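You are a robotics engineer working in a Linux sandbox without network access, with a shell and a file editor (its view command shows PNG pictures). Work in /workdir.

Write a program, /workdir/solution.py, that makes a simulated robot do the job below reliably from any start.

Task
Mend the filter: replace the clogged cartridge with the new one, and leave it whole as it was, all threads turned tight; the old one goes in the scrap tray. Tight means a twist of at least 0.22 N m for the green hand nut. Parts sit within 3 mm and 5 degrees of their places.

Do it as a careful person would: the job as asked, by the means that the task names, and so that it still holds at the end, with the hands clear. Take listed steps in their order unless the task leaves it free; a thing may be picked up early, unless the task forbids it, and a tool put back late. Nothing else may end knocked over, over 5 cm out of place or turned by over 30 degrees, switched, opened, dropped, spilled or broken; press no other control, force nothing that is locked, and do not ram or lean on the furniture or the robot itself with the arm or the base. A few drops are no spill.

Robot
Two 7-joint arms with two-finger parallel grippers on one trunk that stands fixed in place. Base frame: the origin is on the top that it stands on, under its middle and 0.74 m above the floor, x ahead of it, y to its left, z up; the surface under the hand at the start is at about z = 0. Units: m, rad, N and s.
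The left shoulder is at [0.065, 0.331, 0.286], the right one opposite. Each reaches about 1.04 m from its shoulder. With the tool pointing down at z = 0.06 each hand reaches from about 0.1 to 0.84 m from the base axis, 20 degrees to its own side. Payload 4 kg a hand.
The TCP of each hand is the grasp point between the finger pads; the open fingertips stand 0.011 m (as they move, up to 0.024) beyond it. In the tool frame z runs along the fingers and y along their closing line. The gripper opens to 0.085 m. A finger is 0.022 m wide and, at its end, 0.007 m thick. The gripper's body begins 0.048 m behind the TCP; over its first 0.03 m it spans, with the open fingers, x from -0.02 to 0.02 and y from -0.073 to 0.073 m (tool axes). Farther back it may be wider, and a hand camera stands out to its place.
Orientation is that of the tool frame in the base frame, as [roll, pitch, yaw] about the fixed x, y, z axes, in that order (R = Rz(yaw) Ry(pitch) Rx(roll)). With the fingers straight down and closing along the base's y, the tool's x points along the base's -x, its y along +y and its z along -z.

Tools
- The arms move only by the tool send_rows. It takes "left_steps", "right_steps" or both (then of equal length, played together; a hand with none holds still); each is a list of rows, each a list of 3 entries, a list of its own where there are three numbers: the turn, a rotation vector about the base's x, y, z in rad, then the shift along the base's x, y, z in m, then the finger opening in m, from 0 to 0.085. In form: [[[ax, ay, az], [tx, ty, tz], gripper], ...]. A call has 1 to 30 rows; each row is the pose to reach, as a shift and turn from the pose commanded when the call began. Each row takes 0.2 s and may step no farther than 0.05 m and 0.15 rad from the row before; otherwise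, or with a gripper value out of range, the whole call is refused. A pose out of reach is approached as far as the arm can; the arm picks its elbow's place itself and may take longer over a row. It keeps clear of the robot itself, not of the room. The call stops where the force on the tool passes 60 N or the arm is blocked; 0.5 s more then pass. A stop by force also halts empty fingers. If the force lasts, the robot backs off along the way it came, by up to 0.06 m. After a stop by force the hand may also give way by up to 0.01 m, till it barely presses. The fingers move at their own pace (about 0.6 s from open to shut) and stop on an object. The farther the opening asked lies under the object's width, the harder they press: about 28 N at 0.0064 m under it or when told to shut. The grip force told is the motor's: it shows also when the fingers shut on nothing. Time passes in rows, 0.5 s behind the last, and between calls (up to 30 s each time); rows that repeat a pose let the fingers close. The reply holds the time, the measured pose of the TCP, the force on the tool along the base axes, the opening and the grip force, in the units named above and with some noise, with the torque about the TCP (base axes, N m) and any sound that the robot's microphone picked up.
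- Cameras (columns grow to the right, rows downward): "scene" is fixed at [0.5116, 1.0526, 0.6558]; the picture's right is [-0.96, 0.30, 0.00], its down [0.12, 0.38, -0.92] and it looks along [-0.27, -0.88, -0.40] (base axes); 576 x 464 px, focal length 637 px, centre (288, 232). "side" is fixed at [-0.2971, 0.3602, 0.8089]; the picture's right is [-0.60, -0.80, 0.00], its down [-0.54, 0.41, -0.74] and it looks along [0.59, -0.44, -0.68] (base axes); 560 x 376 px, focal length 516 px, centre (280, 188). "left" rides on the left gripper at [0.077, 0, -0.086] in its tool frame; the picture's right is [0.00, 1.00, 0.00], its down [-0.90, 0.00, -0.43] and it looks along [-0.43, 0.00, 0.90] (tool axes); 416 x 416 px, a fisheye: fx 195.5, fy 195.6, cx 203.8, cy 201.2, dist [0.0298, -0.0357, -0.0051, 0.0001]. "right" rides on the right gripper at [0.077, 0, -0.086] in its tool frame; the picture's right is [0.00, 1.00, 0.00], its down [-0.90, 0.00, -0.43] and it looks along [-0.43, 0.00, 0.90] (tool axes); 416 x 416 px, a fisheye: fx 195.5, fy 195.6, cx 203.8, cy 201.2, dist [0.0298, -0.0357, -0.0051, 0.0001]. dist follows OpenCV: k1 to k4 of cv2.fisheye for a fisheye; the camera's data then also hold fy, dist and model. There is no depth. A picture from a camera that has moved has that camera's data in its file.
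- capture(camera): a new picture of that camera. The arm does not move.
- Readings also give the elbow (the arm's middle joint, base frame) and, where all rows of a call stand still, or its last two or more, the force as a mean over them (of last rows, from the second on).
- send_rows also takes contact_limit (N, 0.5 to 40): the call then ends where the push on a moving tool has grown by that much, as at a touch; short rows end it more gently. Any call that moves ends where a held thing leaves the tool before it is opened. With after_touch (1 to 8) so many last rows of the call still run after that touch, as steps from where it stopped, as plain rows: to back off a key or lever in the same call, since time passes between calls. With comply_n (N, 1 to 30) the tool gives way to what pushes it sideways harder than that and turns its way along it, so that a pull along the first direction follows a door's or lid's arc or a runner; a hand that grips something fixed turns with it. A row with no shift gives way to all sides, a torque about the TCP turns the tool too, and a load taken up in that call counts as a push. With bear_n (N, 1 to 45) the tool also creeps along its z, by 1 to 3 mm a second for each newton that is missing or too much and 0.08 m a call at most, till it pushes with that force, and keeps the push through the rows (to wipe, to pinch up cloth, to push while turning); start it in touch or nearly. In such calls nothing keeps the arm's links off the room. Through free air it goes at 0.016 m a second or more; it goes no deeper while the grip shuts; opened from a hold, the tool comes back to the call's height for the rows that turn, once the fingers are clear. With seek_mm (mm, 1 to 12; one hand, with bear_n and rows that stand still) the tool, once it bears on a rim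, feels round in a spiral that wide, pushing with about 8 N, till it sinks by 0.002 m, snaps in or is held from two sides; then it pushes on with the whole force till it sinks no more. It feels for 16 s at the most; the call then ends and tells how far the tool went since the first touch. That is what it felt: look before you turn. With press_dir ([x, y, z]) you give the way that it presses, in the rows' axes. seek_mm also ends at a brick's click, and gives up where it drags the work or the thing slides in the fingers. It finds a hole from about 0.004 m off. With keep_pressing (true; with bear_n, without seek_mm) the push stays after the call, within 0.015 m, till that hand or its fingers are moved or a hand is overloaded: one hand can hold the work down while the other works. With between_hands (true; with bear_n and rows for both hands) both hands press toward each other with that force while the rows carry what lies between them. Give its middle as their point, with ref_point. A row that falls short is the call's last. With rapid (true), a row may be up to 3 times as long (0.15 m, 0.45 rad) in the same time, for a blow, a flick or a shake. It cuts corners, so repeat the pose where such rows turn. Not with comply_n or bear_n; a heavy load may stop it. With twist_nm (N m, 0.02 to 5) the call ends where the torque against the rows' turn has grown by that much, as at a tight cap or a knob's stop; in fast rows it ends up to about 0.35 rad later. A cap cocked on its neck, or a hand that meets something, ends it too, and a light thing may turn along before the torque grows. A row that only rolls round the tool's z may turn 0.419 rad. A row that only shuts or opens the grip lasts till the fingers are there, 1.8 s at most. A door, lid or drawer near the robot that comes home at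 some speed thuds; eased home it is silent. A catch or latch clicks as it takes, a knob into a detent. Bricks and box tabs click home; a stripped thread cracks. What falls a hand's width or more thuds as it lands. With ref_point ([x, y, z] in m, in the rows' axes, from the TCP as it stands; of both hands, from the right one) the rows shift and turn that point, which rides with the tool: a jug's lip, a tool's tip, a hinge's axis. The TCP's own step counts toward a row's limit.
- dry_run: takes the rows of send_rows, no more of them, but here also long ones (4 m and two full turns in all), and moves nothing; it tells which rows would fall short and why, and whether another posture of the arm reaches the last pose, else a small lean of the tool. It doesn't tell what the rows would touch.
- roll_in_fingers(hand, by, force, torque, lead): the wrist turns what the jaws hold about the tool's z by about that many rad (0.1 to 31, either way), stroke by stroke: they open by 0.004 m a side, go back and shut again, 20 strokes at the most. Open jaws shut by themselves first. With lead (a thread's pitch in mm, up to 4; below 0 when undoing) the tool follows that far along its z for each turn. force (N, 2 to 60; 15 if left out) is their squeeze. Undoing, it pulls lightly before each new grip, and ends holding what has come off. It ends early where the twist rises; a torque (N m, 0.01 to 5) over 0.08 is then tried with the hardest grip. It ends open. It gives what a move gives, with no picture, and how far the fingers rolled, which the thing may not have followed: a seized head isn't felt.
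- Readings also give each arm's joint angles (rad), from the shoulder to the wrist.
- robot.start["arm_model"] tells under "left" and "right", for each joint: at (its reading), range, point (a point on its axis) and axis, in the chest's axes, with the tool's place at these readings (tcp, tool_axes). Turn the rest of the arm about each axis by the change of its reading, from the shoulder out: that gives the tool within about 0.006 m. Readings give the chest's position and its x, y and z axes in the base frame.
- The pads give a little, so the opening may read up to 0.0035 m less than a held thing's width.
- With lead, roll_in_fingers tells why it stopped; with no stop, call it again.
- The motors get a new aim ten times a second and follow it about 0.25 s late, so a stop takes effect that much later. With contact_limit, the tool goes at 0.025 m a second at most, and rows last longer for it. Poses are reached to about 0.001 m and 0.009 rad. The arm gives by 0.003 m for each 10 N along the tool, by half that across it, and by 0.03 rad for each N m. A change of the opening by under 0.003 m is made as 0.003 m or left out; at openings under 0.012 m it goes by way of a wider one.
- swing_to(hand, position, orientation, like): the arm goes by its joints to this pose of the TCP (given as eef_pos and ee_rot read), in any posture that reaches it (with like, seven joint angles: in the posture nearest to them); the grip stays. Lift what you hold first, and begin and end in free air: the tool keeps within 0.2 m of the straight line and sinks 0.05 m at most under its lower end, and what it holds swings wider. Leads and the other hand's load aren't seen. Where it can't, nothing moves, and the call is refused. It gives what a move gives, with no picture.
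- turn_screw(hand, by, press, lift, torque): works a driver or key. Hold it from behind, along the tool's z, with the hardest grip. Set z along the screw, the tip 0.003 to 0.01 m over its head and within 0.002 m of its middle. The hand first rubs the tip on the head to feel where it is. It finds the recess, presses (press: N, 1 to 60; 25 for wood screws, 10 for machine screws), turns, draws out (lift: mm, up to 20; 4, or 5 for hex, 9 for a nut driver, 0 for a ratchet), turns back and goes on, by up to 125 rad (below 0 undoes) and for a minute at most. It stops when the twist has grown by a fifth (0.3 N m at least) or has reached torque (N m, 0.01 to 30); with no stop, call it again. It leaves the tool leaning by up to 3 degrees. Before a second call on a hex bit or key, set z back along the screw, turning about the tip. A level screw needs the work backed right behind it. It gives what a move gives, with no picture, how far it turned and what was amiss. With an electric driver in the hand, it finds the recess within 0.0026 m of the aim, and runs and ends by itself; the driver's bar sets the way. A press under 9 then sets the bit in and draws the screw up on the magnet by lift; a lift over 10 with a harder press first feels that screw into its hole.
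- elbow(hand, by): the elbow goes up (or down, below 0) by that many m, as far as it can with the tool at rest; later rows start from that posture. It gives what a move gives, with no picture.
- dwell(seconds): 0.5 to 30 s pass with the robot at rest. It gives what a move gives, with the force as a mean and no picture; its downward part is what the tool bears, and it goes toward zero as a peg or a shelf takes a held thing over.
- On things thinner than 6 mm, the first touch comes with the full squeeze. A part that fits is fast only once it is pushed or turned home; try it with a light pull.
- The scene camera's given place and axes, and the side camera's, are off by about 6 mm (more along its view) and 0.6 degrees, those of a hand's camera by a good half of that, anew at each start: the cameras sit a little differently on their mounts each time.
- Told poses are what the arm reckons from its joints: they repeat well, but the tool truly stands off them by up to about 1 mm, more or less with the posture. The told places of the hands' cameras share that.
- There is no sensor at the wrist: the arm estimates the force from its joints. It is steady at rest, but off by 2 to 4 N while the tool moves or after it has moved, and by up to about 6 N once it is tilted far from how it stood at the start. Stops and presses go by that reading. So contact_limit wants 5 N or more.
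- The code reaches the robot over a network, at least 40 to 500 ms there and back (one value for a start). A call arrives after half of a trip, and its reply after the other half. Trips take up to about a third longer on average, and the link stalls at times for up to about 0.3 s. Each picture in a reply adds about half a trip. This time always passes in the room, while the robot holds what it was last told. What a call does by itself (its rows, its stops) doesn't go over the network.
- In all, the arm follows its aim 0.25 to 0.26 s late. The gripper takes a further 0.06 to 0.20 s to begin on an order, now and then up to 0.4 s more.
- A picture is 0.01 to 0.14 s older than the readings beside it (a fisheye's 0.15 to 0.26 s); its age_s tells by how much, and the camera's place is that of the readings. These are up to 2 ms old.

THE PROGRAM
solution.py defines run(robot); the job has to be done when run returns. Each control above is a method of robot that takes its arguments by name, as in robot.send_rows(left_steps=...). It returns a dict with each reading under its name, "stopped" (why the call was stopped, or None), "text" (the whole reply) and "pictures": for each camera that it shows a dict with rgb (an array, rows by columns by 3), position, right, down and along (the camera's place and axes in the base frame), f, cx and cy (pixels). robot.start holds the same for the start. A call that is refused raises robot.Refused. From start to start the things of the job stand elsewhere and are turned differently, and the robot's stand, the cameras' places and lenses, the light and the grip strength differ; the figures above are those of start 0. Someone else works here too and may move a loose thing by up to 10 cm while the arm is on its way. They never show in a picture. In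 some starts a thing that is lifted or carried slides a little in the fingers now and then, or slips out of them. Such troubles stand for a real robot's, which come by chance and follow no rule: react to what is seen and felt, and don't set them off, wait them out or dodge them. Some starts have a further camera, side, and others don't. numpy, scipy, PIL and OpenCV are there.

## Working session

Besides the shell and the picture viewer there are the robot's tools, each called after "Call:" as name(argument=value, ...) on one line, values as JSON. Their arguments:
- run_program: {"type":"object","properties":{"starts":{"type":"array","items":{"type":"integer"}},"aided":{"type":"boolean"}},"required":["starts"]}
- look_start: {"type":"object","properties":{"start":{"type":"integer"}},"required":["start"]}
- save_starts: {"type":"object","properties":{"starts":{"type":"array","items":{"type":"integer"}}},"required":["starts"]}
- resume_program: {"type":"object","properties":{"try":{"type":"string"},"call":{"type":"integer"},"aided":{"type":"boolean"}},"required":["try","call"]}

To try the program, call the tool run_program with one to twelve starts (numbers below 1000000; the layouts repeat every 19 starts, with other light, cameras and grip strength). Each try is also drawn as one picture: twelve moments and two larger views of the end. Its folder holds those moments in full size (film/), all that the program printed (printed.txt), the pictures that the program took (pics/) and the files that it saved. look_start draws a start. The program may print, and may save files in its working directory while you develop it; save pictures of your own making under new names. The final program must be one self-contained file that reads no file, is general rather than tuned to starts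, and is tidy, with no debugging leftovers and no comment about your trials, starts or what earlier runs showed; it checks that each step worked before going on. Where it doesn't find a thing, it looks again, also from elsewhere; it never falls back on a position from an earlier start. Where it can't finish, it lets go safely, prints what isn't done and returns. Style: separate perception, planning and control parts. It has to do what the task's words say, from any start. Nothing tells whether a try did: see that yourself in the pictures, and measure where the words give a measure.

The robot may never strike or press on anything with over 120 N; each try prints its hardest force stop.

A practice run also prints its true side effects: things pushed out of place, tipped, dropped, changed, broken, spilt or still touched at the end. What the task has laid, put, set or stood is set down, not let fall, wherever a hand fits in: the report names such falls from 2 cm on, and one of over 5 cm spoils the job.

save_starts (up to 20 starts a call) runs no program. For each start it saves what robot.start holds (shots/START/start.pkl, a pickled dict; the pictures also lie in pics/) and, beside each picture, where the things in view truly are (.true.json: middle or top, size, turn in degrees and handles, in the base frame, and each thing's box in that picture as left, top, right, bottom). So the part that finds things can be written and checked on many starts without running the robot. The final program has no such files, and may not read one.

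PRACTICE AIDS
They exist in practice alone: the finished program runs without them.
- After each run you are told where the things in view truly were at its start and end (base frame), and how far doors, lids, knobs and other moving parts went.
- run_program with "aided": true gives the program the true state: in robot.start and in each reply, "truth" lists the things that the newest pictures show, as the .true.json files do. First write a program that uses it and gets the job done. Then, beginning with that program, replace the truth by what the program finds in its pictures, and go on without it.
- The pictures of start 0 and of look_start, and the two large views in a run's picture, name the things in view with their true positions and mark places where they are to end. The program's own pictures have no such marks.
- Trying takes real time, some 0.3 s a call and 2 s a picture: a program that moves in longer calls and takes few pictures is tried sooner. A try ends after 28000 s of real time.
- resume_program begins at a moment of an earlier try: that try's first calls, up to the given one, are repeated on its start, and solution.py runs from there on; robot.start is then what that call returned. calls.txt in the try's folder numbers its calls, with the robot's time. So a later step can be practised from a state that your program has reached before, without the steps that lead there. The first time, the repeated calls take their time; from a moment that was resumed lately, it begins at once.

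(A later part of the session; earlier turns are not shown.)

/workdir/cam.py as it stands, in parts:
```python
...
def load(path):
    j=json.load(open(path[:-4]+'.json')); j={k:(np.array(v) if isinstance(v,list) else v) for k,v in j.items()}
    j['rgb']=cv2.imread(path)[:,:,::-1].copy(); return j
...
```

```bash
cd /workdir && ls && cat lib0.py && cat cam.py && cat proto1.py && ls runs
```

```text
cam.py
exp1.py
exp2.py
exp3.py
exp4.py
exp5.py
exp6.py
exp7.py
lib0.py
montage.py
pics
proto1.py
runs
shots
show_truth.py
solution.py
src
start0
tile.py
v
import numpy as np, time, math
from scipy.spatial.transform import Rotation as Rot
def Rdown(yaw):
    # yaw=0: camera towards -x
    return Rot.from_euler('z',yaw).as_matrix()@np.diag([-1.,1,-1])
class H:
    def __init__(s,robot,side):
        s.r=robot; s.side=side; s.upd(robot.start); s.p=s.mp.copy(); s.R=s.mR.copy(); s.g=min(0.085,s.gap)
    def upd(s,r):
        s.last=r
        k=s.side
        if k+'_eef_pos' in r:
            s.mp=np.array(r[k+'_eef_pos']); s.mR=Rot.from_euler('xyz',r[k+'_ee_rot']).as_matrix(); s.gap=r[k+'_finger_gap']
            s.f=np.array(r[k+'_ft_force']); s.t=np.array(r[k+'_torque']); s.q=r[k+'_joint angles']
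    def rows(s,p,R,g,step=0.04,astep=0.14,n=None):
        d=np.array(p)-s.p; rv=Rot.from_matrix(R@s.R.T).as_rotvec()
        n=n or max(1,math.ceil(np.linalg.norm(d)/step),math.ceil(np.linalg.norm(rv)/astep))
        return [[(rv*i/n).tolist(),(d*i/n).tolist(),g] for i in range(1,n+1)]
    def go(s,p=None,R=None,g=None,step=0.04,hold=0,say=True,**kw):
        p=s.p if p is None else np.array(p,float); R=s.R if R is None else R; g=s.g if g is None else g
        rows=s.rows(p,R,g,step); rows+= [rows[-1]]*hold
        r=s.r.send_rows(**{s.side+'_steps':rows},**kw); s.upd(r); s.g=g
        if r['stopped'] or 'bear_n' in kw or 'comply_n' in kw: s.p=s.mp.copy(); s.R=s.mR.copy()
        elif np.linalg.norm(s.mp-p)>0.008: s.say('SHORT'); print(r['text']); raise RuntimeError('short')
        else: s.p=p.copy(); s.R=R.copy()
        if say: s.say('go')
        return r
    def sync(s,r):
        s.upd(r); s.p=s.mp.copy(); s.R=s.mR.copy()
    def say(s,tag=''):
        print(tag,s.side,'t',s.last.get('clock'),'p',s.mp.round(4),'yaw',round(math.degrees(math.atan2(-s.mR[1,0],-s.mR[0,0])),1),'gap',s.gap,'gf',s.last.get(s.side+'_gripper_force'),'F',s.f,'T',s.t,'q',s.q,'stop',s.last.get('stopped'))
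    def dry(s,p,R):
        rows=s.rows(p,R,s.g,1,1)
        return s.r.dry_run(**{s.side+'_steps':rows})
def tr(r,name):
    return [(t['centre'],t['yaw'],t['tilt']) for t in r.get('truth',[]) if name in t['name'] and 'centre' in t]
def roll(h,ang,g=None,step=0.41,pre=0,post=None,say=True,**kw):
    g=h.g if g is None else g
    n=math.ceil(abs(ang)/step)
    rows=[[[0,0,0],[0,0,0],g]]*pre+[[[0,0,ang*i/n],[0,0,0],g] for i in range(1,n+1)]
    if post is not None: rows+=[[[0,0,ang],[0,0,0],post]]; g=post
    r=h.r.send_rows(**{h.side+'_steps':rows},**kw); h.upd(r); h.g=g
    if r['stopped']: h.R=h.mR.copy()
    else: h.R=Rot.from_euler('z',ang).as_matrix()@h.R
    if say: h.say('roll')
    return r
def unscrew(robot,h,xy):
    h.go([*xy,0.21],Rdown(math.radians(-30)),g=0.05)
    h.go([*xy,0.181],step=0.01)
    tot=0
    for i in range(10):
        z=0.181+min(tot,6.4*6.283)/6.283*0.00125
        roll(h,5.2,g=0.025,pre=1); tot+=5.2
        h.go([*xy,z+0.005],hold=2)
        if h.f[2]>-5: break
        h.go([*xy,z+0.001],say=False)
        roll(h,-5.2,g=0.045,pre=1)
    print('turns',tot/6.283)

def D(a): return Rdown(math.radians(a))
def turn_to(h,yaw_now,yaw):
    roll(h,math.radians(yaw-yaw_now)); h.R=D(yaw)
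def setdown(h,xy,z,g):
    h.go([*xy,h.p[2]])
    h.go([*xy,z+0.008])
    h.go([*xy,z-0.006],step=0.002,contact_limit=6)
    h.go(g=g,hold=1)
import numpy as np, cv2, json, pickle
def load(path):
    j=json.load(open(path[:-4]+'.json')); j={k:(np.array(v) if isinstance(v,list) else v) for k,v in j.items()}
    j['rgb']=cv2.imread(path)[:,:,::-1].copy(); return j
def project(c,P):
    P=np.asarray(P,float); d=P-c['position']; x=d@c['right']; y=d@c['down']; z=d@c['along']
    if c.get('model')=='fisheye':
        r=np.hypot(x,y)+1e-12; th=np.arctan2(r,z); k=c['dist']; td=th*(1+k[0]*th**2+k[1]*th**4+k[2]*th**6+k[3]*th**8)
        td=np.where(th>1.25,9,td)
        return np.stack([c['cx']+c['f']*td*x/r,c['cy']+c['fy']*td*y/r],-1)
    return np.stack([c['cx']+c['f']*x/z,c['cy']+c['f']*y/z],-1)
def ray(c,u,v):
    x=(u-c['cx'])/c['f']; y=(v-c['cy'])/c.get('fy',c['f'])
    if c.get('model')=='fisheye':
        td=np.hypot(x,y); th=td; k=c['dist']
        for i in range(10): th=td/(1+k[0]*th**2+k[1]*th**4+k[2]*th**6+k[3]*th**8)
        s=np.sin(th)/max(td,1e-9); return x*s*c['right']+y*s*c['down']+np.cos(th)*c['along']
    d=x*c['right']+y*c['down']+c['along']; return d/np.linalg.norm(d)
def plane(c,o,e1,e2,n1,n2,res):
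    a,b=np.meshgrid(np.arange(n1)*res,np.arange(n2)*res)
    uv=project(c,np.array(o)+a[...,None]*np.array(e1)+b[...,None]*np.array(e2)).astype(np.float32)
    return cv2.remap(c['rgb'],uv[...,0],uv[...,1],cv2.INTER_CUBIC)
def grid(im,o1,s1,o2,s2,res,step):
    im=im.copy()
    for i in range(-100,100):
        v=i*step; px=int(round((v-o1)*s1/res)); py=int(round((v-o2)*s2/res))
        if 0<=px<im.shape[1]: im[:,px]=im[:,px]//2+np.array([127,127,0],np.uint8); cv2.putText(im,f'{v:.2f}',(px+1,10),0,0.35,(0,255,255),1)
        if 0<=py<im.shape[0]: im[py]=im[py]//2+np.array([127,127,0],np.uint8); cv2.putText(im,f'{v:.2f}',(0,py-2),0,0.35,(0,255,255),1)
    return im
from cam import *
from scipy.optimize import least_squares
from scipy.spatial.transform import Rotation as Rot
from scipy.ndimage import gaussian_filter1d
def sample(c,ch,P):
    uv=project(c,P).astype(np.float32)
    return cv2.remap(ch,uv[...,0],uv[...,1],cv2.INTER_CUBIC)
def ring(c,ch,centre,radius,reach):
    a=np.linspace(0,2*np.pi,72,endpoint=False); u=np.stack([np.cos(a),np.sin(a),0*a],1)
    centre=np.array(centre,float)
    for it in range(3):
        dr=np.linspace(-reach,reach,41)
        pr=sample(c,ch,centre+(radius+dr)[None,:,None]*u[:,None,:])
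        sl=-gaussian_filter1d(pr,2,axis=1,order=1)
        w=np.clip(sl-0.5*sl.max(1,keepdims=True),0,None)+1e-12
        d=(w*dr).sum(1)/w.sum(1)
        A=np.c_[u[:,:2],np.ones(72)]; k=np.ones(72)
        for j in range(5):
            s=np.linalg.lstsq(A*k[:,None],d*k,rcond=None)[0]; e=d-A@s; k=1/np.sqrt(1+(e/0.0003)**2)
        centre[:2]+=s[:2]; radius+=s[2]
    return centre,radius,np.median(abs(e))
def green(c):
    f=c['rgb'].astype(np.float32); return f[...,1]-0.5*(f[...,0]+f[...,2])
obs=[]
for f in ['000','020','022','024','028','032']:
    c=load(f'runs/002_start0/pics/{f}_left.png')
    for i,y in enumerate((0.126,0.014)):
        p,r,e=ring(c,-green(c),[0.189,y,0.178],0.007,0.005)
        p,r,e=ring(c,-green(c),p,r,0.003)
        print(f,i,(p*1000).round(2),round(r*1000,2),round(e*1000,3))
        obs.append((c,i,project(c,p)))
def corr(c,x):
    A=np.stack([c['right'],c['down'],c['along']],1); c=dict(c); c['position']=c['position']+A@x[:3]; B=A@Rot.from_rotvec(x[3:6]).as_matrix()
    c['right'],c['down'],c['along']=B.T; return c
def res(x):
    r=[(project(corr(c,x),[*x[6+2*i:8+2*i],0.178])-uv)/0.4 for c,i,uv in obs]
    return np.r_[np.concatenate(r),x[:3]/0.003,x[3:6]/0.006]
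s=least_squares(res,np.r_[np.zeros(6),0.189,0.126,0.189,0.014],x_scale=0.001)
print((s.x*1000).round(2)); print((res(s.x)*0.4).round(2)); print(np.sqrt(np.diag(np.linalg.inv(s.jac.T@s.jac))).round(5))
002_start0
003_start0
004_start0
005_start0
006_start0
007_start0
008_start0
009_start0
```

```bash
cd /workdir && cat exp6.py exp7.py; cat show_truth.py tile.py; python3 show_truth.py 0 1 2 3 4 5 6 7 8 9 10 11 12 13 14 15 16 17 18 | head -300
```

```text
def probe(h,xy,ztop,zend,offs,tag):
    for o in offs:
        p=np.array(xy)+np.array(o)/1000
        h.go([*p,ztop],say=False)
        h.go([*p,zend],step=0.005,contact_limit=6,say=False)
        print(tag,o,'z',h.mp[2],'dxy',((h.mp[:2]-xy)*1000).round(1),h.f,bool(h.last['stopped']),h.last['clock'],tr(h.last,'nut')[:1])
        if o is not offs[-1]: h.go([*h.p[:2],ztop],say=False,step=0.02)
def run(robot):
    L=H(robot,'left'); L.g=0.025; L.R=D(-92)
    cap=lambda c='left': robot.capture(camera=c)
    N=np.array([0.189,0.126])
    L.go([*N,0.21]); cap()
    probe(L,N,0.205,0.18,[(6,0),(4,0),(0,3),(2,0),(0,-1),(0,0)],'nut')
    L.R=D(-92)
    z=L.mp[2]
    for i in range(3):
        L.go([*N,z-0.0015],say=False)
        roll(L,-5.236/3,twist_nm=0.3); print(tr(L.last,'nut')[:1])
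        L.go([*N,L.mp[2]+0.003],hold=2); z=min(z,L.mp[2])
    for i in range(10):
        z=L.mp[2]
        L.go([*N,z-0.0005],say=False)
        roll(L,5.236,g=0.045,pre=1)
        r=roll(L,-5.236,g=0.025,pre=1,twist_nm=0.25); print(tr(L.last,'nut')[:1])
        if r['stopped']: break
    cap()
    L.go(hold=3); print(tr(L.last,'nut')[:1])
    roll(L,0.1); L.go(hold=3); print(tr(L.last,'nut')[:1])
    for i in range(8):
        roll(L,-0.04,say=False); L.go(hold=3); print(tr(L.last,'nut')[:1])
        if abs(L.t[2])>0.7: break
    L.go(g=0.045,hold=3); print(tr(L.last,'nut')[:1])
def run(robot):
    L=H(robot,'left'); L.g=0.025; L.R=D(162.8)
    def show(tag):
        print(tag,'yaw',round(math.degrees(math.atan2(-L.mR[1,0],-L.mR[0,0])),1),'q7',L.q[6],'gap',L.gap,L.last['left_gripper_force'],'F',L.f,'T',L.t,tr(L.last,'nut')[:1],[l for l in L.last['text'].split('\n') if 'sound' in l or 'hear' in l])
    L.go(g=0.0,hold=2); show('shut')
    for i in range(3):
        r=robot.dwell(seconds=1); L.upd(r); show('dwell')
    for i in range(40):
        n=1
        rows=[[[0,0,-0.14],[0,0,0],0.0]]*4
        r=robot.send_rows(left_steps=rows); L.upd(r); show('step')
        if L.q[6]>2.8: break
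    r=robot.dwell(seconds=1); L.upd(r); show('dwell')
import json,glob,pickle,sys
for s in map(int,sys.argv[1:]):
    th={}
    for f in glob.glob(f'shots/{s}/pics/*.true.json'):
        j=json.load(open(f))['things']
        for t in j:
            th[(t['name'],tuple(t.get('centre',t.get('top'))))]=t
    d=pickle.load(open(f'shots/{s}/start.pkl','rb'))
    print('---',s,list(d['pictures']),d['left_eef_pos'],d['right_eef_pos'],d.get('chest position'),d['pictures']['scene']['position'])
    for k,t in sorted(th.items()):
        if 'top' in t: continue
        print('   ',t['name'],t['centre'],t['size'],t['yaw'],t['foot_top_z'], {a:b for a,b in t.items() if a not in('box','name','centre','size','yaw','foot_top_z','tilt')} or '')
import sys,cv2,numpy as np,os
# tile.py out cols height files...
out=sys.argv[1]; cols=int(sys.argv[2]); h=int(sys.argv[3]); ims=[]
for f in sys.argv[4:]:
    crop=None
    if ':' in f: f,c=f.split(':'); crop=list(map(int,c.split(',')))
    im=cv2.imread(f)
    if crop: im=im[crop[1]:crop[3],crop[0]:crop[2]]
    im=cv2.resize(im,(int(im.shape[1]*h/im.shape[0]),h),interpolation=cv2.INTER_CUBIC if h>im.shape[0] else cv2.INTER_AREA)
    cv2.putText(im,os.path.basename(f)[:-4],(4,16),0,0.5,(0,255,255),1); ims.append(im)
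rows=[np.hstack(ims[i:i+cols]) for i in range(0,len(ims),cols)]
W=max(r.shape[1] for r in rows)
cv2.imwrite(out,np.vstack([np.pad(r,((0,0),(0,W-r.shape[1]),(0,0))) for r in rows]))
--- 0 ['scene', 'right', 'left', 'side'] [0.3099, 0.2142, 0.4033] [0.3716, -0.0593, 0.3331] [0.0001, 0.0001, 0.2858] [0.5116 1.0526 0.6558]
    clamp yoke [0.189, 0.07, 0.146] [0.14, 0.026, 0.012] -90.0 [0.14, 0.152] 
    filter bell [0.189, 0.07, 0.101] [0.056, 0.055, 0.121] -90.0 [0.04, 0.161] 
    filter leaflet [0.483, 0.132, 0.133] [0.42, 0.193, 0.265] -82.0 [0.0, 0.265] 
    green hand nut [0.189, 0.014, 0.165] [0.035, 0.031, 0.026] -90.0 [0.152, 0.178] 
    green hand nut [0.189, 0.126, 0.165] [0.035, 0.031, 0.026] -90.0 [0.152, 0.178] 
    new cartridge [0.27, 0.208, 0.048] [0.042, 0.04, 0.096] 124.0 [0.0, 0.096] 
    scrap tray [0.178, -0.125, 0.018] [0.14, 0.13, 0.035] -101.0 [0.0, 0.035] 
--- 1 ['scene', 'right', 'left', 'side'] [0.4263, 0.3376, 0.3632] [0.3705, -0.0671, 0.4134] [0.0001, -0.0002, 0.2858] [0.3069 0.848  0.5174]
    clamp yoke [0.189, 0.07, 0.146] [0.14, 0.026, 0.012] -90.0 [0.14, 0.152] 
    filter bell [0.189, 0.07, 0.101] [0.056, 0.055, 0.121] -90.0 [0.04, 0.161] 
    filter leaflet [0.462, 0.175, 0.133] [0.42, 0.193, 0.265] -84.0 [0.0, 0.265] 
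    green hand nut [0.189, 0.014, 0.165] [0.035, 0.031, 0.026] -90.0 [0.152, 0.178] 
    green hand nut [0.189, 0.126, 0.165] [0.035, 0.031, 0.026] -90.0 [0.152, 0.178] 
    new cartridge [0.27, 0.219, 0.048] [0.042, 0.04, 0.096] 87.0 [0.0, 0.096] 
--- 2 ['scene', 'right', 'left', 'side'] [0.305, 0.2203, 0.3997] [0.3618, -0.1039, 0.4339] [0.0001, 0.0001, 0.2856] [0.4158 0.8679 0.5478]
    clamp yoke [0.139, 0.02, 0.146] [0.14, 0.026, 0.012] -90.0 [0.14, 0.152] 
    filter bell [0.139, 0.02, 0.101] [0.056, 0.055, 0.121] -90.0 [0.04, 0.161] 
    filter leaflet [0.428, 0.256, 0.133] [0.42, 0.193, 0.265] -86.0 [0.0, 0.265] 
    green hand nut [0.139, -0.036, 0.165] [0.035, 0.031, 0.026] -90.0 [0.152, 0.178] 
    green hand nut [0.139, 0.076, 0.165] [0.035, 0.031, 0.026] -90.0 [0.152, 0.178] 
    new cartridge [0.228, 0.16, 0.048] [0.042, 0.04, 0.096] -36.0 [0.0, 0.096] 
    scrap tray [0.269, -0.095, 0.018] [0.14, 0.13, 0.035] -91.0 [0.0, 0.035] 
--- 3 ['scene', 'right', 'left', 'side'] [0.3674, 0.081, 0.3329] [0.4059, -0.2157, 0.3943] [-0.0001, -0.0001, 0.2856] [0.5195 0.8336 0.5054]
    clamp yoke [0.189, -0.03, 0.146] [0.14, 0.026, 0.012] -90.0 [0.14, 0.152] 
    filter bell [0.189, -0.03, 0.101] [0.056, 0.055, 0.121] -90.0 [0.04, 0.161] 
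    filter leaflet [0.472, 0.207, 0.133] [0.42, 0.193, 0.265] -87.0 [0.0, 0.265] 
    green hand nut [0.189, -0.086, 0.165] [0.035, 0.031, 0.026] -90.0 [0.152, 0.178] 
    green hand nut [0.189, 0.026, 0.165] [0.035, 0.031, 0.026] -90.0 [0.152, 0.178] 
    new cartridge [0.284, 0.1, 0.048] [0.042, 0.04, 0.096] 138.0 [0.0, 0.096] 
    scrap tray [0.34, -0.118, 0.018] [0.14, 0.13, 0.035] -123.0 [0.0, 0.035] 
--- 4 ['scene', 'right', 'left', 'side'] [0.3391, 0.1624, 0.4407] [0.3468, -0.146, 0.4521] [0.0001, -0.0, 0.2859] [0.442  1.1537 0.5366]
    clamp yoke [0.189, 0.02, 0.146] [0.14, 0.026, 0.012] -90.0 [0.14, 0.152] 
    filter bell [0.189, 0.02, 0.101] [0.056, 0.055, 0.121] -90.0 [0.04, 0.161] 
    filter leaflet [0.421, 0.179, 0.133] [0.42, 0.193, 0.265] -88.0 [0.0, 0.265] 
    green hand nut [0.189, -0.036, 0.165] [0.035, 0.031, 0.026] -90.0 [0.152, 0.178] 
    green hand nut [0.189, 0.076, 0.165] [0.035, 0.031, 0.026] -90.0 [0.152, 0.178] 
    new cartridge [0.089, 0.076, 0.048] [0.042, 0.04, 0.096] 141.0 [0.0, 0.096] 
--- 5 ['scene', 'right', 'left', 'side'] [0.3698, 0.0686, 0.4171] [0.3762, -0.2644, 0.3676] [0.0001, 0.0001, 0.286] [-0.4849  0.5883  0.5058]
    clamp yoke [0.189, -0.03, 0.146] [0.14, 0.026, 0.012] -90.0 [0.14, 0.152] 
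    filter bell [0.189, -0.03, 0.101] [0.056, 0.055, 0.121] -90.0 [0.04, 0.161] 
    filter leaflet [0.424, 0.252, 0.133] [0.42, 0.193, 0.265] -87.0 [0.0, 0.265] 
    green hand nut [0.189, -0.086, 0.165] [0.035, 0.031, 0.026] -90.0 [0.152, 0.178] 
    green hand nut [0.189, 0.026, 0.165] [0.035, 0.031, 0.026] -90.0 [0.152, 0.178] 
    new cartridge [0.192, 0.224, 0.048] [0.042, 0.04, 0.096] -124.0 [0.0, 0.096] 
    scrap tray [0.211, -0.273, 0.018] [0.14, 0.13, 0.035] -93.0 [0.0, 0.035] 
--- 6 ['scene', 'right', 'left', 'side'] [0.5055, 0.4013, 0.3644] [0.4583, -0.0297, 0.3666] [-0.0, 0.0001, 0.2859] [0.0928 0.9399 0.4542]
    clamp yoke [0.189, 0.07, 0.146] [0.14, 0.026, 0.012] -90.0 [0.14, 0.152] 
    filter bell [0.189, 0.07, 0.101] [0.056, 0.055, 0.121] -90.0 [0.04, 0.161] 
    filter leaflet [0.522, 0.199, 0.133] [0.42, 0.193, 0.265] -94.0 [0.0, 0.265] 
    green hand nut [0.189, 0.014, 0.165] [0.035, 0.031, 0.026] -90.0 [0.152, 0.178] 
    green hand nut [0.189, 0.126, 0.165] [0.035, 0.031, 0.026] -90.0 [0.152, 0.178] 
    new cartridge [0.321, 0.136, 0.048] [0.042, 0.04, 0.096] 69.0 [0.0, 0.096] 
    scrap tray [0.206, -0.124, 0.018] [0.14, 0.13, 0.035] -83.0 [0.0, 0.035] 
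--- 7 ['scene', 'right', 'left', 'side'] [0.3623, 0.1001, 0.4323] [0.3922, -0.2394, 0.3535] [-0.0001, 0.0002, 0.2858] [0.3267 0.8289 0.5767]
    clamp yoke [0.189, -0.03, 0.146] [0.14, 0.026, 0.012] -90.0 [0.14, 0.152] 
    filter bell [0.189, -0.03, 0.101] [0.056, 0.055, 0.121] -90.0 [0.04, 0.161] 
    filter leaflet [0.46, 0.198, 0.133] [0.42, 0.193, 0.265] -98.0 [0.0, 0.265] 
    green hand nut [0.189, -0.086, 0.165] [0.035, 0.031, 0.026] -90.0 [0.152, 0.178] 
    green hand nut [0.189, 0.026, 0.165] [0.035, 0.031, 0.026] -90.0 [0.152, 0.178] 
    new cartridge [0.186, 0.186, 0.048] [0.042, 0.04, 0.096] -166.0 [0.0, 0.096] 
    scrap tray [0.211, -0.225, 0.018] [0.14, 0.13, 0.035] -112.0 [0.0, 0.035] 
--- 8 ['scene', 'right', 'left', 'side'] [0.4602, -0.0001, 0.4207] [0.3825, -0.4965, 0.3744] [-0.0, 0.0, 0.2858] [ 0.8356 -1.1698  0.427 ]
    clamp yoke [0.111, -0.07, 0.146] [0.14, 0.026, 0.012] 90.0 [0.14, 0.152] 
    filter bell [0.111, -0.07, 0.101] [0.056, 0.055, 0.121] 90.0 [0.04, 0.161] 
    green hand nut [0.111, -0.126, 0.165] [0.035, 0.031, 0.026] 90.0 [0.152, 0.178] 
    green hand nut [0.111, -0.014, 0.165] [0.035, 0.031, 0.026] 90.0 [0.152, 0.178] 
    label [0.155, -0.575, 0.075] [0.055, 0.075, 0.0] 90.0 [0.075, 0.076] 
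    label feeder [0.11, -0.575, 0.038] [0.12, 0.118, 0.075] 90.0 [0.0, 0.075] 
    new cartridge [0.157, -0.246, 0.048] [0.042, 0.04, 0.096] 153.0 [0.0, 0.096] 
--- 9 ['scene', 'right', 'left', 'side'] [0.2818, 0.2494, 0.4308] [0.4591, -0.0271, 0.4061] [-0.0002, -0.0002, 0.2859] [-0.5041  0.5681  0.395 ]
    clamp yoke [0.189, 0.07, 0.146] [0.14, 0.026, 0.012] -90.0 [0.14, 0.152] 
    filter bell [0.189, 0.07, 0.101] [0.056, 0.055, 0.121] -90.0 [0.04, 0.161] 
    filter leaflet [0.456, 0.218, 0.133] [0.42, 0.193, 0.265] -78.0 [0.0, 0.265] 
    green hand nut [0.189, 0.014, 0.165] [0.035, 0.031, 0.026] -90.0 [0.152, 0.178] 
    green hand nut [0.189, 0.126, 0.165] [0.035, 0.031, 0.026] -90.0 [0.152, 0.178] 
    new cartridge [0.162, 0.231, 0.048] [0.042, 0.04, 0.096] 64.0 [0.0, 0.096] 
    scrap tray [0.331, -0.134, 0.018] [0.14, 0.13, 0.035] -68.0 [0.0, 0.035] 
--- 10 ['scene', 'right', 'left', 'side'] [0.3137, 0.2076, 0.3935] [0.3658, -0.0867, 0.3677] [-0.0, -0.0001, 0.2858] [-0.4472  0.5564  0.5767]
    clamp yoke [0.189, 0.02, 0.146] [0.14, 0.026, 0.012] -90.0 [0.14, 0.152] 
    filter bell [0.189, 0.02, 0.101] [0.056, 0.055, 0.121] -90.0 [0.04, 0.161] 
    filter leaflet [0.473, 0.18, 0.133] [0.42, 0.193, 0.265] -85.0 [0.0, 0.265] 
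    green hand nut [0.189, -0.036, 0.165] [0.035, 0.031, 0.026] -90.0 [0.152, 0.178] 
    green hand nut [0.189, 0.076, 0.165] [0.035, 0.031, 0.026] -90.0 [0.152, 0.178] 
    new cartridge [0.213, 0.279, 0.048] [0.042, 0.04, 0.096] 68.0 [0.0, 0.096] 
    scrap tray [0.334, -0.144, 0.018] [0.14, 0.13, 0.035] -95.0 [0.0, 0.035] 
--- 11 ['scene', 'right', 'left', 'side'] [0.3529, 0.1303, 0.3999] [0.3322, -0.1764, 0.4431] [-0.0001, 0.0001, 0.2858] [-0.5151  0.5537  0.3807]
    clamp yoke [0.139, 0.02, 0.146] [0.14, 0.026, 0.012] -90.0 [0.14, 0.152] 
    filter bell [0.139, 0.02, 0.101] [0.056, 0.055, 0.121] -90.0 [0.04, 0.161] 
    filter leaflet [0.39, 0.119, 0.133] [0.42, 0.193, 0.265] -87.0 [0.0, 0.265] 
    green hand nut [0.139, -0.036, 0.165] [0.035, 0.031, 0.026] -90.0 [0.152, 0.178] 
    green hand nut [0.139, 0.076, 0.165] [0.035, 0.031, 0.026] -90.0 [0.152, 0.178] 
    new cartridge [0.224, -0.007, 0.048] [0.042, 0.04, 0.096] 88.0 [0.0, 0.096] 
--- 12 ['scene', 'right', 'left', 'side'] [0.313, 0.2087, 0.4248] [0.3688, -0.0707, 0.3334] [0.0001, 0.0, 0.2856] [-0.3701  0.7818  0.5008]
    clamp yoke [0.139, 0.02, 0.146] [0.14, 0.026, 0.012] -90.0 [0.14, 0.152] 
    filter bell [0.139, 0.02, 0.101] [0.056, 0.055, 0.121] -90.0 [0.04, 0.161] 
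    filter leaflet [0.393, 0.262, 0.133] [0.42, 0.193, 0.265] -85.0 [0.0, 0.265] 
    green hand nut [0.139, -0.036, 0.165] [0.035, 0.031, 0.026] -90.0 [0.152, 0.178] 
    green hand nut [0.139, 0.076, 0.165] [0.035, 0.031, 0.026] -90.0 [0.152, 0.178] 
    new cartridge [0.133, 0.182, 0.048] [0.042, 0.04, 0.096] 174.0 [0.0, 0.096] 
--- 13 ['scene', 'right', 'left', 'side'] [0.3691, 0.2741, 0.3597] [0.4556, -0.0618, 0.4022] [0.0001, 0.0, 0.2858] [0.2768 0.9328 0.4816]
    clamp yoke [0.189, 0.07, 0.146] [0.14, 0.026, 0.012] -90.0 [0.14, 0.152] 
    filter bell [0.189, 0.07, 0.101] [0.056, 0.055, 0.121] -90.0 [0.04, 0.161] 
    filter leaflet [0.422, 0.21, 0.133] [0.42, 0.193, 0.265] -100.0 [0.0, 0.265] 
    green hand nut [0.189, 0.014, 0.165] [0.035, 0.031, 0.026] -90.0 [0.152, 0.178] 
    green hand nut [0.189, 0.126, 0.165] [0.035, 0.031, 0.026] -90.0 [0.152, 0.178] 
    new cartridge [0.077, 0.153, 0.048] [0.042, 0.04, 0.096] -16.0 [0.0, 0.096] 
    scrap tray [0.328, -0.13, 0.018] [0.14, 0.13, 0.035] -86.0 [0.0, 0.035] 
--- 14 ['scene', 'right', 'left', 'side'] [0.3002, 0.2268, 0.4062] [0.3719, -0.0592, 0.4415] [0.0001, -0.0002, 0.2857] [-1.3348  0.7306  0.5304]
    clamp yoke [0.189, 0.07, 0.146] [0.14, 0.026, 0.012] -90.0 [0.14, 0.152] 
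    filter bell [0.189, 0.07, 0.101] [0.056, 0.055, 0.121] -90.0 [0.04, 0.161] 
    filter leaflet [0.393, 0.228, 0.133] [0.42, 0.193, 0.265] -71.0 [0.0, 0.265] 
    green hand nut [0.189, 0.014, 0.165] [0.035, 0.031, 0.026] -90.0 [0.152, 0.178] 
    green hand nut [0.189, 0.126, 0.165] [0.035, 0.031, 0.026] -90.0 [0.152, 0.178] 
    new cartridge [0.057, 0.237, 0.048] [0.042, 0.04, 0.096] 146.0 [0.0, 0.096] 
--- 15 ['scene', 'right', 'left', 'side'] [0.3615, 0.1037, 0.4431] [0.3257, -0.1882, 0.4263] [-0.0, 0.0001, 0.2858] [0.496  0.7322 0.4935]
    clamp yoke [0.189, -0.03, 0.146] [0.14, 0.026, 0.012] -90.0 [0.14, 0.152] 
    filter bell [0.189, -0.03, 0.101] [0.056, 0.055, 0.121] -90.0 [0.04, 0.161] 
    filter leaflet [0.437, 0.134, 0.133] [0.42, 0.193, 0.265] -82.0 [0.0, 0.265] 
    green hand nut [0.189, -0.086, 0.165] [0.035, 0.031, 0.026] -90.0 [0.152, 0.178] 
    green hand nut [0.189, 0.026, 0.165] [0.035, 0.031, 0.026] -90.0 [0.152, 0.178] 
    new cartridge [0.218, 0.196, 0.048] [0.042, 0.04, 0.096] -93.0 [0.0, 0.096] 
    scrap tray [0.294, -0.255, 0.018] [0.14, 0.13, 0.035] -92.0 [0.0, 0.035] 
--- 16 ['scene', 'right', 'left', 'side'] [0.3751, 0.3931, 0.4139] [0.4598, -0.0102, 0.3604] [-0.0, 0.0001, 0.2858] [-0.086   0.1067  1.1029]
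    clamp yoke [0.189, 0.07, 0.146] [0.14, 0.026, 0.012] -90.0 [0.14, 0.152] 
    filter bell [0.189, 0.07, 0.101] [0.056, 0.055, 0.121] -90.0 [0.04, 0.161] 
    filter leaflet [0.485, 0.19, 0.133] [0.42, 0.193, 0.265] -102.0 [0.0, 0.265] 
    green hand nut [0.189, 0.014, 0.165] [0.035, 0.031, 0.026] -90.0 [0.152, 0.178] 
    green hand nut [0.189, 0.126, 0.165] [0.035, 0.031, 0.026] -90.0 [0.152, 0.178] 
    label [0.145, 0.575, 0.075] [0.055, 0.075, 0.0] -90.0 [0.075, 0.076] 
    new cartridge [0.039, 0.185, 0.048] [0.042, 0.04, 0.096] 7.0 [0.0, 0.096] 
--- 17 ['scene', 'right', 'left', 'side'] [0.3749, -0.0321, 0.4627] [0.3513, -0.4142, 0.4449] [0.0, 0.0001, 0.2858] [ 0.6144 -0.8054  0.5372]
    clamp yoke [0.111, -0.07, 0.146] [0.14, 0.026, 0.012] 90.0 [0.14, 0.152] 
    filter bell [0.111, -0.07, 0.101] [0.056, 0.055, 0.121] 90.0 [0.04, 0.161] 
    green hand nut [0.111, -0.126, 0.165] [0.035, 0.031, 0.026] 90.0 [0.152, 0.178] 
    green hand nut [0.111, -0.014, 0.165] [0.035, 0.031, 0.026] 90.0 [0.152, 0.178] 
    label [0.155, -0.575, 0.075] [0.055, 0.075, 0.0] 90.0 [0.075, 0.076] 
    new cartridge [0.135, -0.212, 0.048] [0.042, 0.04, 0.096] 41.0 [0.0, 0.096] 
--- 18 ['scene', 'right', 'left', 'side'] [0.4365, 0.1449, 0.3568] [0.3786, -0.2614, 0.369] [0.0001, 0.0, 0.2859] [0.3277 0.8022 0.5379]
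    clamp yoke [0.189, -0.03, 0.146] [0.14, 0.026, 0.012] -90.0 [0.14, 0.152] 
    filter bell [0.189, -0.03, 0.101] [0.056, 0.055, 0.121] -90.0 [0.04, 0.161] 
    filter leaflet [0.431, 0.127, 0.133] [0.42, 0.193, 0.265] -93.0 [0.0, 0.265] 
    green hand nut [0.189, -0.086, 0.165] [0.035, 0.031, 0.026] -90.0 [0.152, 0.178] 
    green hand nut [0.189, 0.026, 0.165] [0.035, 0.031, 0.026] -90.0 [0.152, 0.178] 
    new cartridge [0.156, 0.149, 0.048] [0.042, 0.04, 0.096] 70.0 [0.0, 0.096] 
    scrap tray [0.335, -0.237, 0.018] [0.14, 0.13, 0.035] -87.0 [0.0, 0.035] 
```

View /workdir/start0/pics/000_side.png

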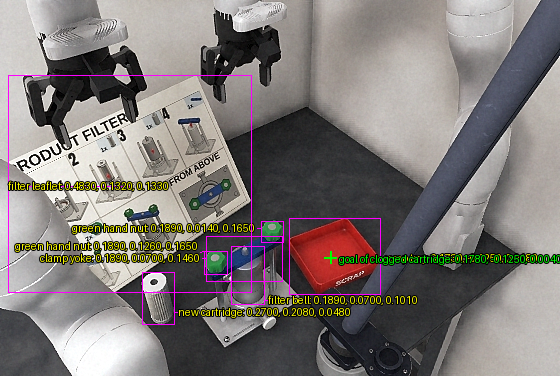

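```bash
cd /workdir && ls runs/002_start0 runs/002_start0/pics | head -80; ls runs/006_start0/pics | grep -c png; ls runs/007_start0/pics | grep -c png; cat start0/pics/000_left.json; python3 -c "
import pickle
d=pickle.load(open('shots/0/start.pkl','rb'))
print(d.keys()); print(d['arm_model'])"
```

```text
runs/002_start0:
calls.txt
film
film.png
pics
printed.txt
solution.py

runs/002_start0/pics:
000_left.json
000_left.png
000_right.json
000_right.png
000_scene.json
000_scene.png
000_side.json
000_side.png
020_left.json
020_left.png
022_left.json
022_left.png
024_left.json
024_left.png
025_scene.json
025_scene.png
026_side.json
026_side.png
028_left.json
028_left.png
029_scene.json
029_scene.png
030_side.json
030_side.png
032_left.json
032_left.png
033_scene.json
033_scene.png
034_side.json
034_side.png
29
12
{"position": [0.2332, 0.2143, 0.4898], "right": [-0.0027, 1.0, -0.0002], "down": [0.9035, 0.0025, 0.4285], "along": [0.4285, 0.001, -0.9035], "f": 195.5, "cx": 203.8, "cy": 201.2, "fy": 195.6, "dist": [0.0298, -0.0357, -0.0051, 0.0001], "model": "fisheye", "age_s": 0.187}dict_keys(['stopped', 'text', 'clock', 'left_eef_pos', 'left_ee_rot', 'left_ft_force', 'left_torque', 'left_finger_gap', 'left_gripper_force', 'left_joint angles', 'left_elbow', 'right_eef_pos', 'right_ee_rot', 'right_ft_force', 'right_torque', 'right_finger_gap', 'right_gripper_force', 'right_joint angles', 'right_elbow', 'chest position', 'chest axes', 'pictures', 'arm_model'])
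{'left': {'at': [1.46451, -0.18605, 0.84107, 1.65859, 0.13823, 1.60815, 2.51275], 'range': [[-3.05433, 3.05433], [-2.19911, 2.19911], [-3.05433, 3.05433], [0.03491, 2.53073], [-3.05433, 3.05433], [-2.04204, 2.04204], [-3.05433, 3.05433]], 'point': [[0.06, 0.33, -0.1283], [0.0653, 0.3306, 0.0], [0.0676, 0.3699, 0.2068], [0.0597, 0.4035, 0.4144], [0.2246, 0.2762, 0.423], [0.3103, 0.214, 0.4268], [0.3101, 0.2139, 0.2594]], 'axis': [[0.0, 0.0, -1.0], [0.9943, 0.1062, 0.0], [-0.0196, 0.1839, 0.9827], [0.5852, 0.7991, -0.1379], [0.8093, -0.5863, 0.0368], [0.5867, 0.8098, -0.0001], [-0.0005, 0.0002, -1.0]], 'slides': [False, False, False, False, False, False, False], 'tcp': [0.31, 0.2139, 0.1173], 'tool_axes': [[-1.0, -0.0019, 0.0005], [-0.0019, 1.0, 0.0002], [-0.0005, 0.0002, -1.0]]}, 'right': {'at': [0.54646, 0.25604, -0.21974, 1.48388, 0.0562, 1.40621, 2.3733], 'range': [[-3.05433, 3.05433], [-2.19911, 2.19911], [-3.05433, 3.05433], [0.03491, 2.53073], [-3.05433, 3.05433], [-2.04204, 2.04204], [-3.05433, 3.05433]], 'point': [[0.06, -0.33, -0.1283], [0.0628, -0.3346, 0.0], [0.1116, -0.3123, 0.2036], [0.1528, -0.28, 0.4074], [0.2963, -0.1325, 0.3739], [0.3713, -0.0597, 0.3568], [0.3714, -0.0594, 0.1893]], 'axis': [[0.0, 0.0, 1.0], [-0.5197, 0.8543, 0.0], [-0.2164, -0.1317, -0.9674], [-0.6874, 0.7242, 0.0552], [-0.7095, -0.6858, 0.1623], [-0.695, 0.719, -0.0003], [-0.0013, -0.0009, 1.0]], 'slides': [False, False, False, False, False, False, False], 'tcp': [0.3716, -0.0593, 0.0473], 'tool_axes': [[-1.0, -0.0001, -0.0013], [-0.0001, 1.0, 0.0009], [0.0013, 0.0009, -1.0]]}}
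```

```bash
cd /workdir && python3 tile.py v/a.png 5 380 $(ls runs/006_start0/pics/*_left.png | head -20); ls runs/006_start0/pics/*.png | xargs -n1 basename | tr '\n' ' '; python3 tile.py v/b.png 3 500 runs/002_start0/pics/0{00,20,22,24,28,32}_left.png
```

```text
055_right.png 075_left.png 082_left.png 085_left.png 138_left.png 140_left.png 142_left.png 144_left.png 146_scene.png 147_side.png 153_left.png 156_left.png 159_left.png 161_left.png 164_left.png 165_scene.png 166_side.png 172_left.png 174_left.png 176_left.png 178_left.png 184_left.png 185_scene.png 186_side.png 192_left.png 194_left.png 196_left.png 198_scene.png 199_side.png 
```

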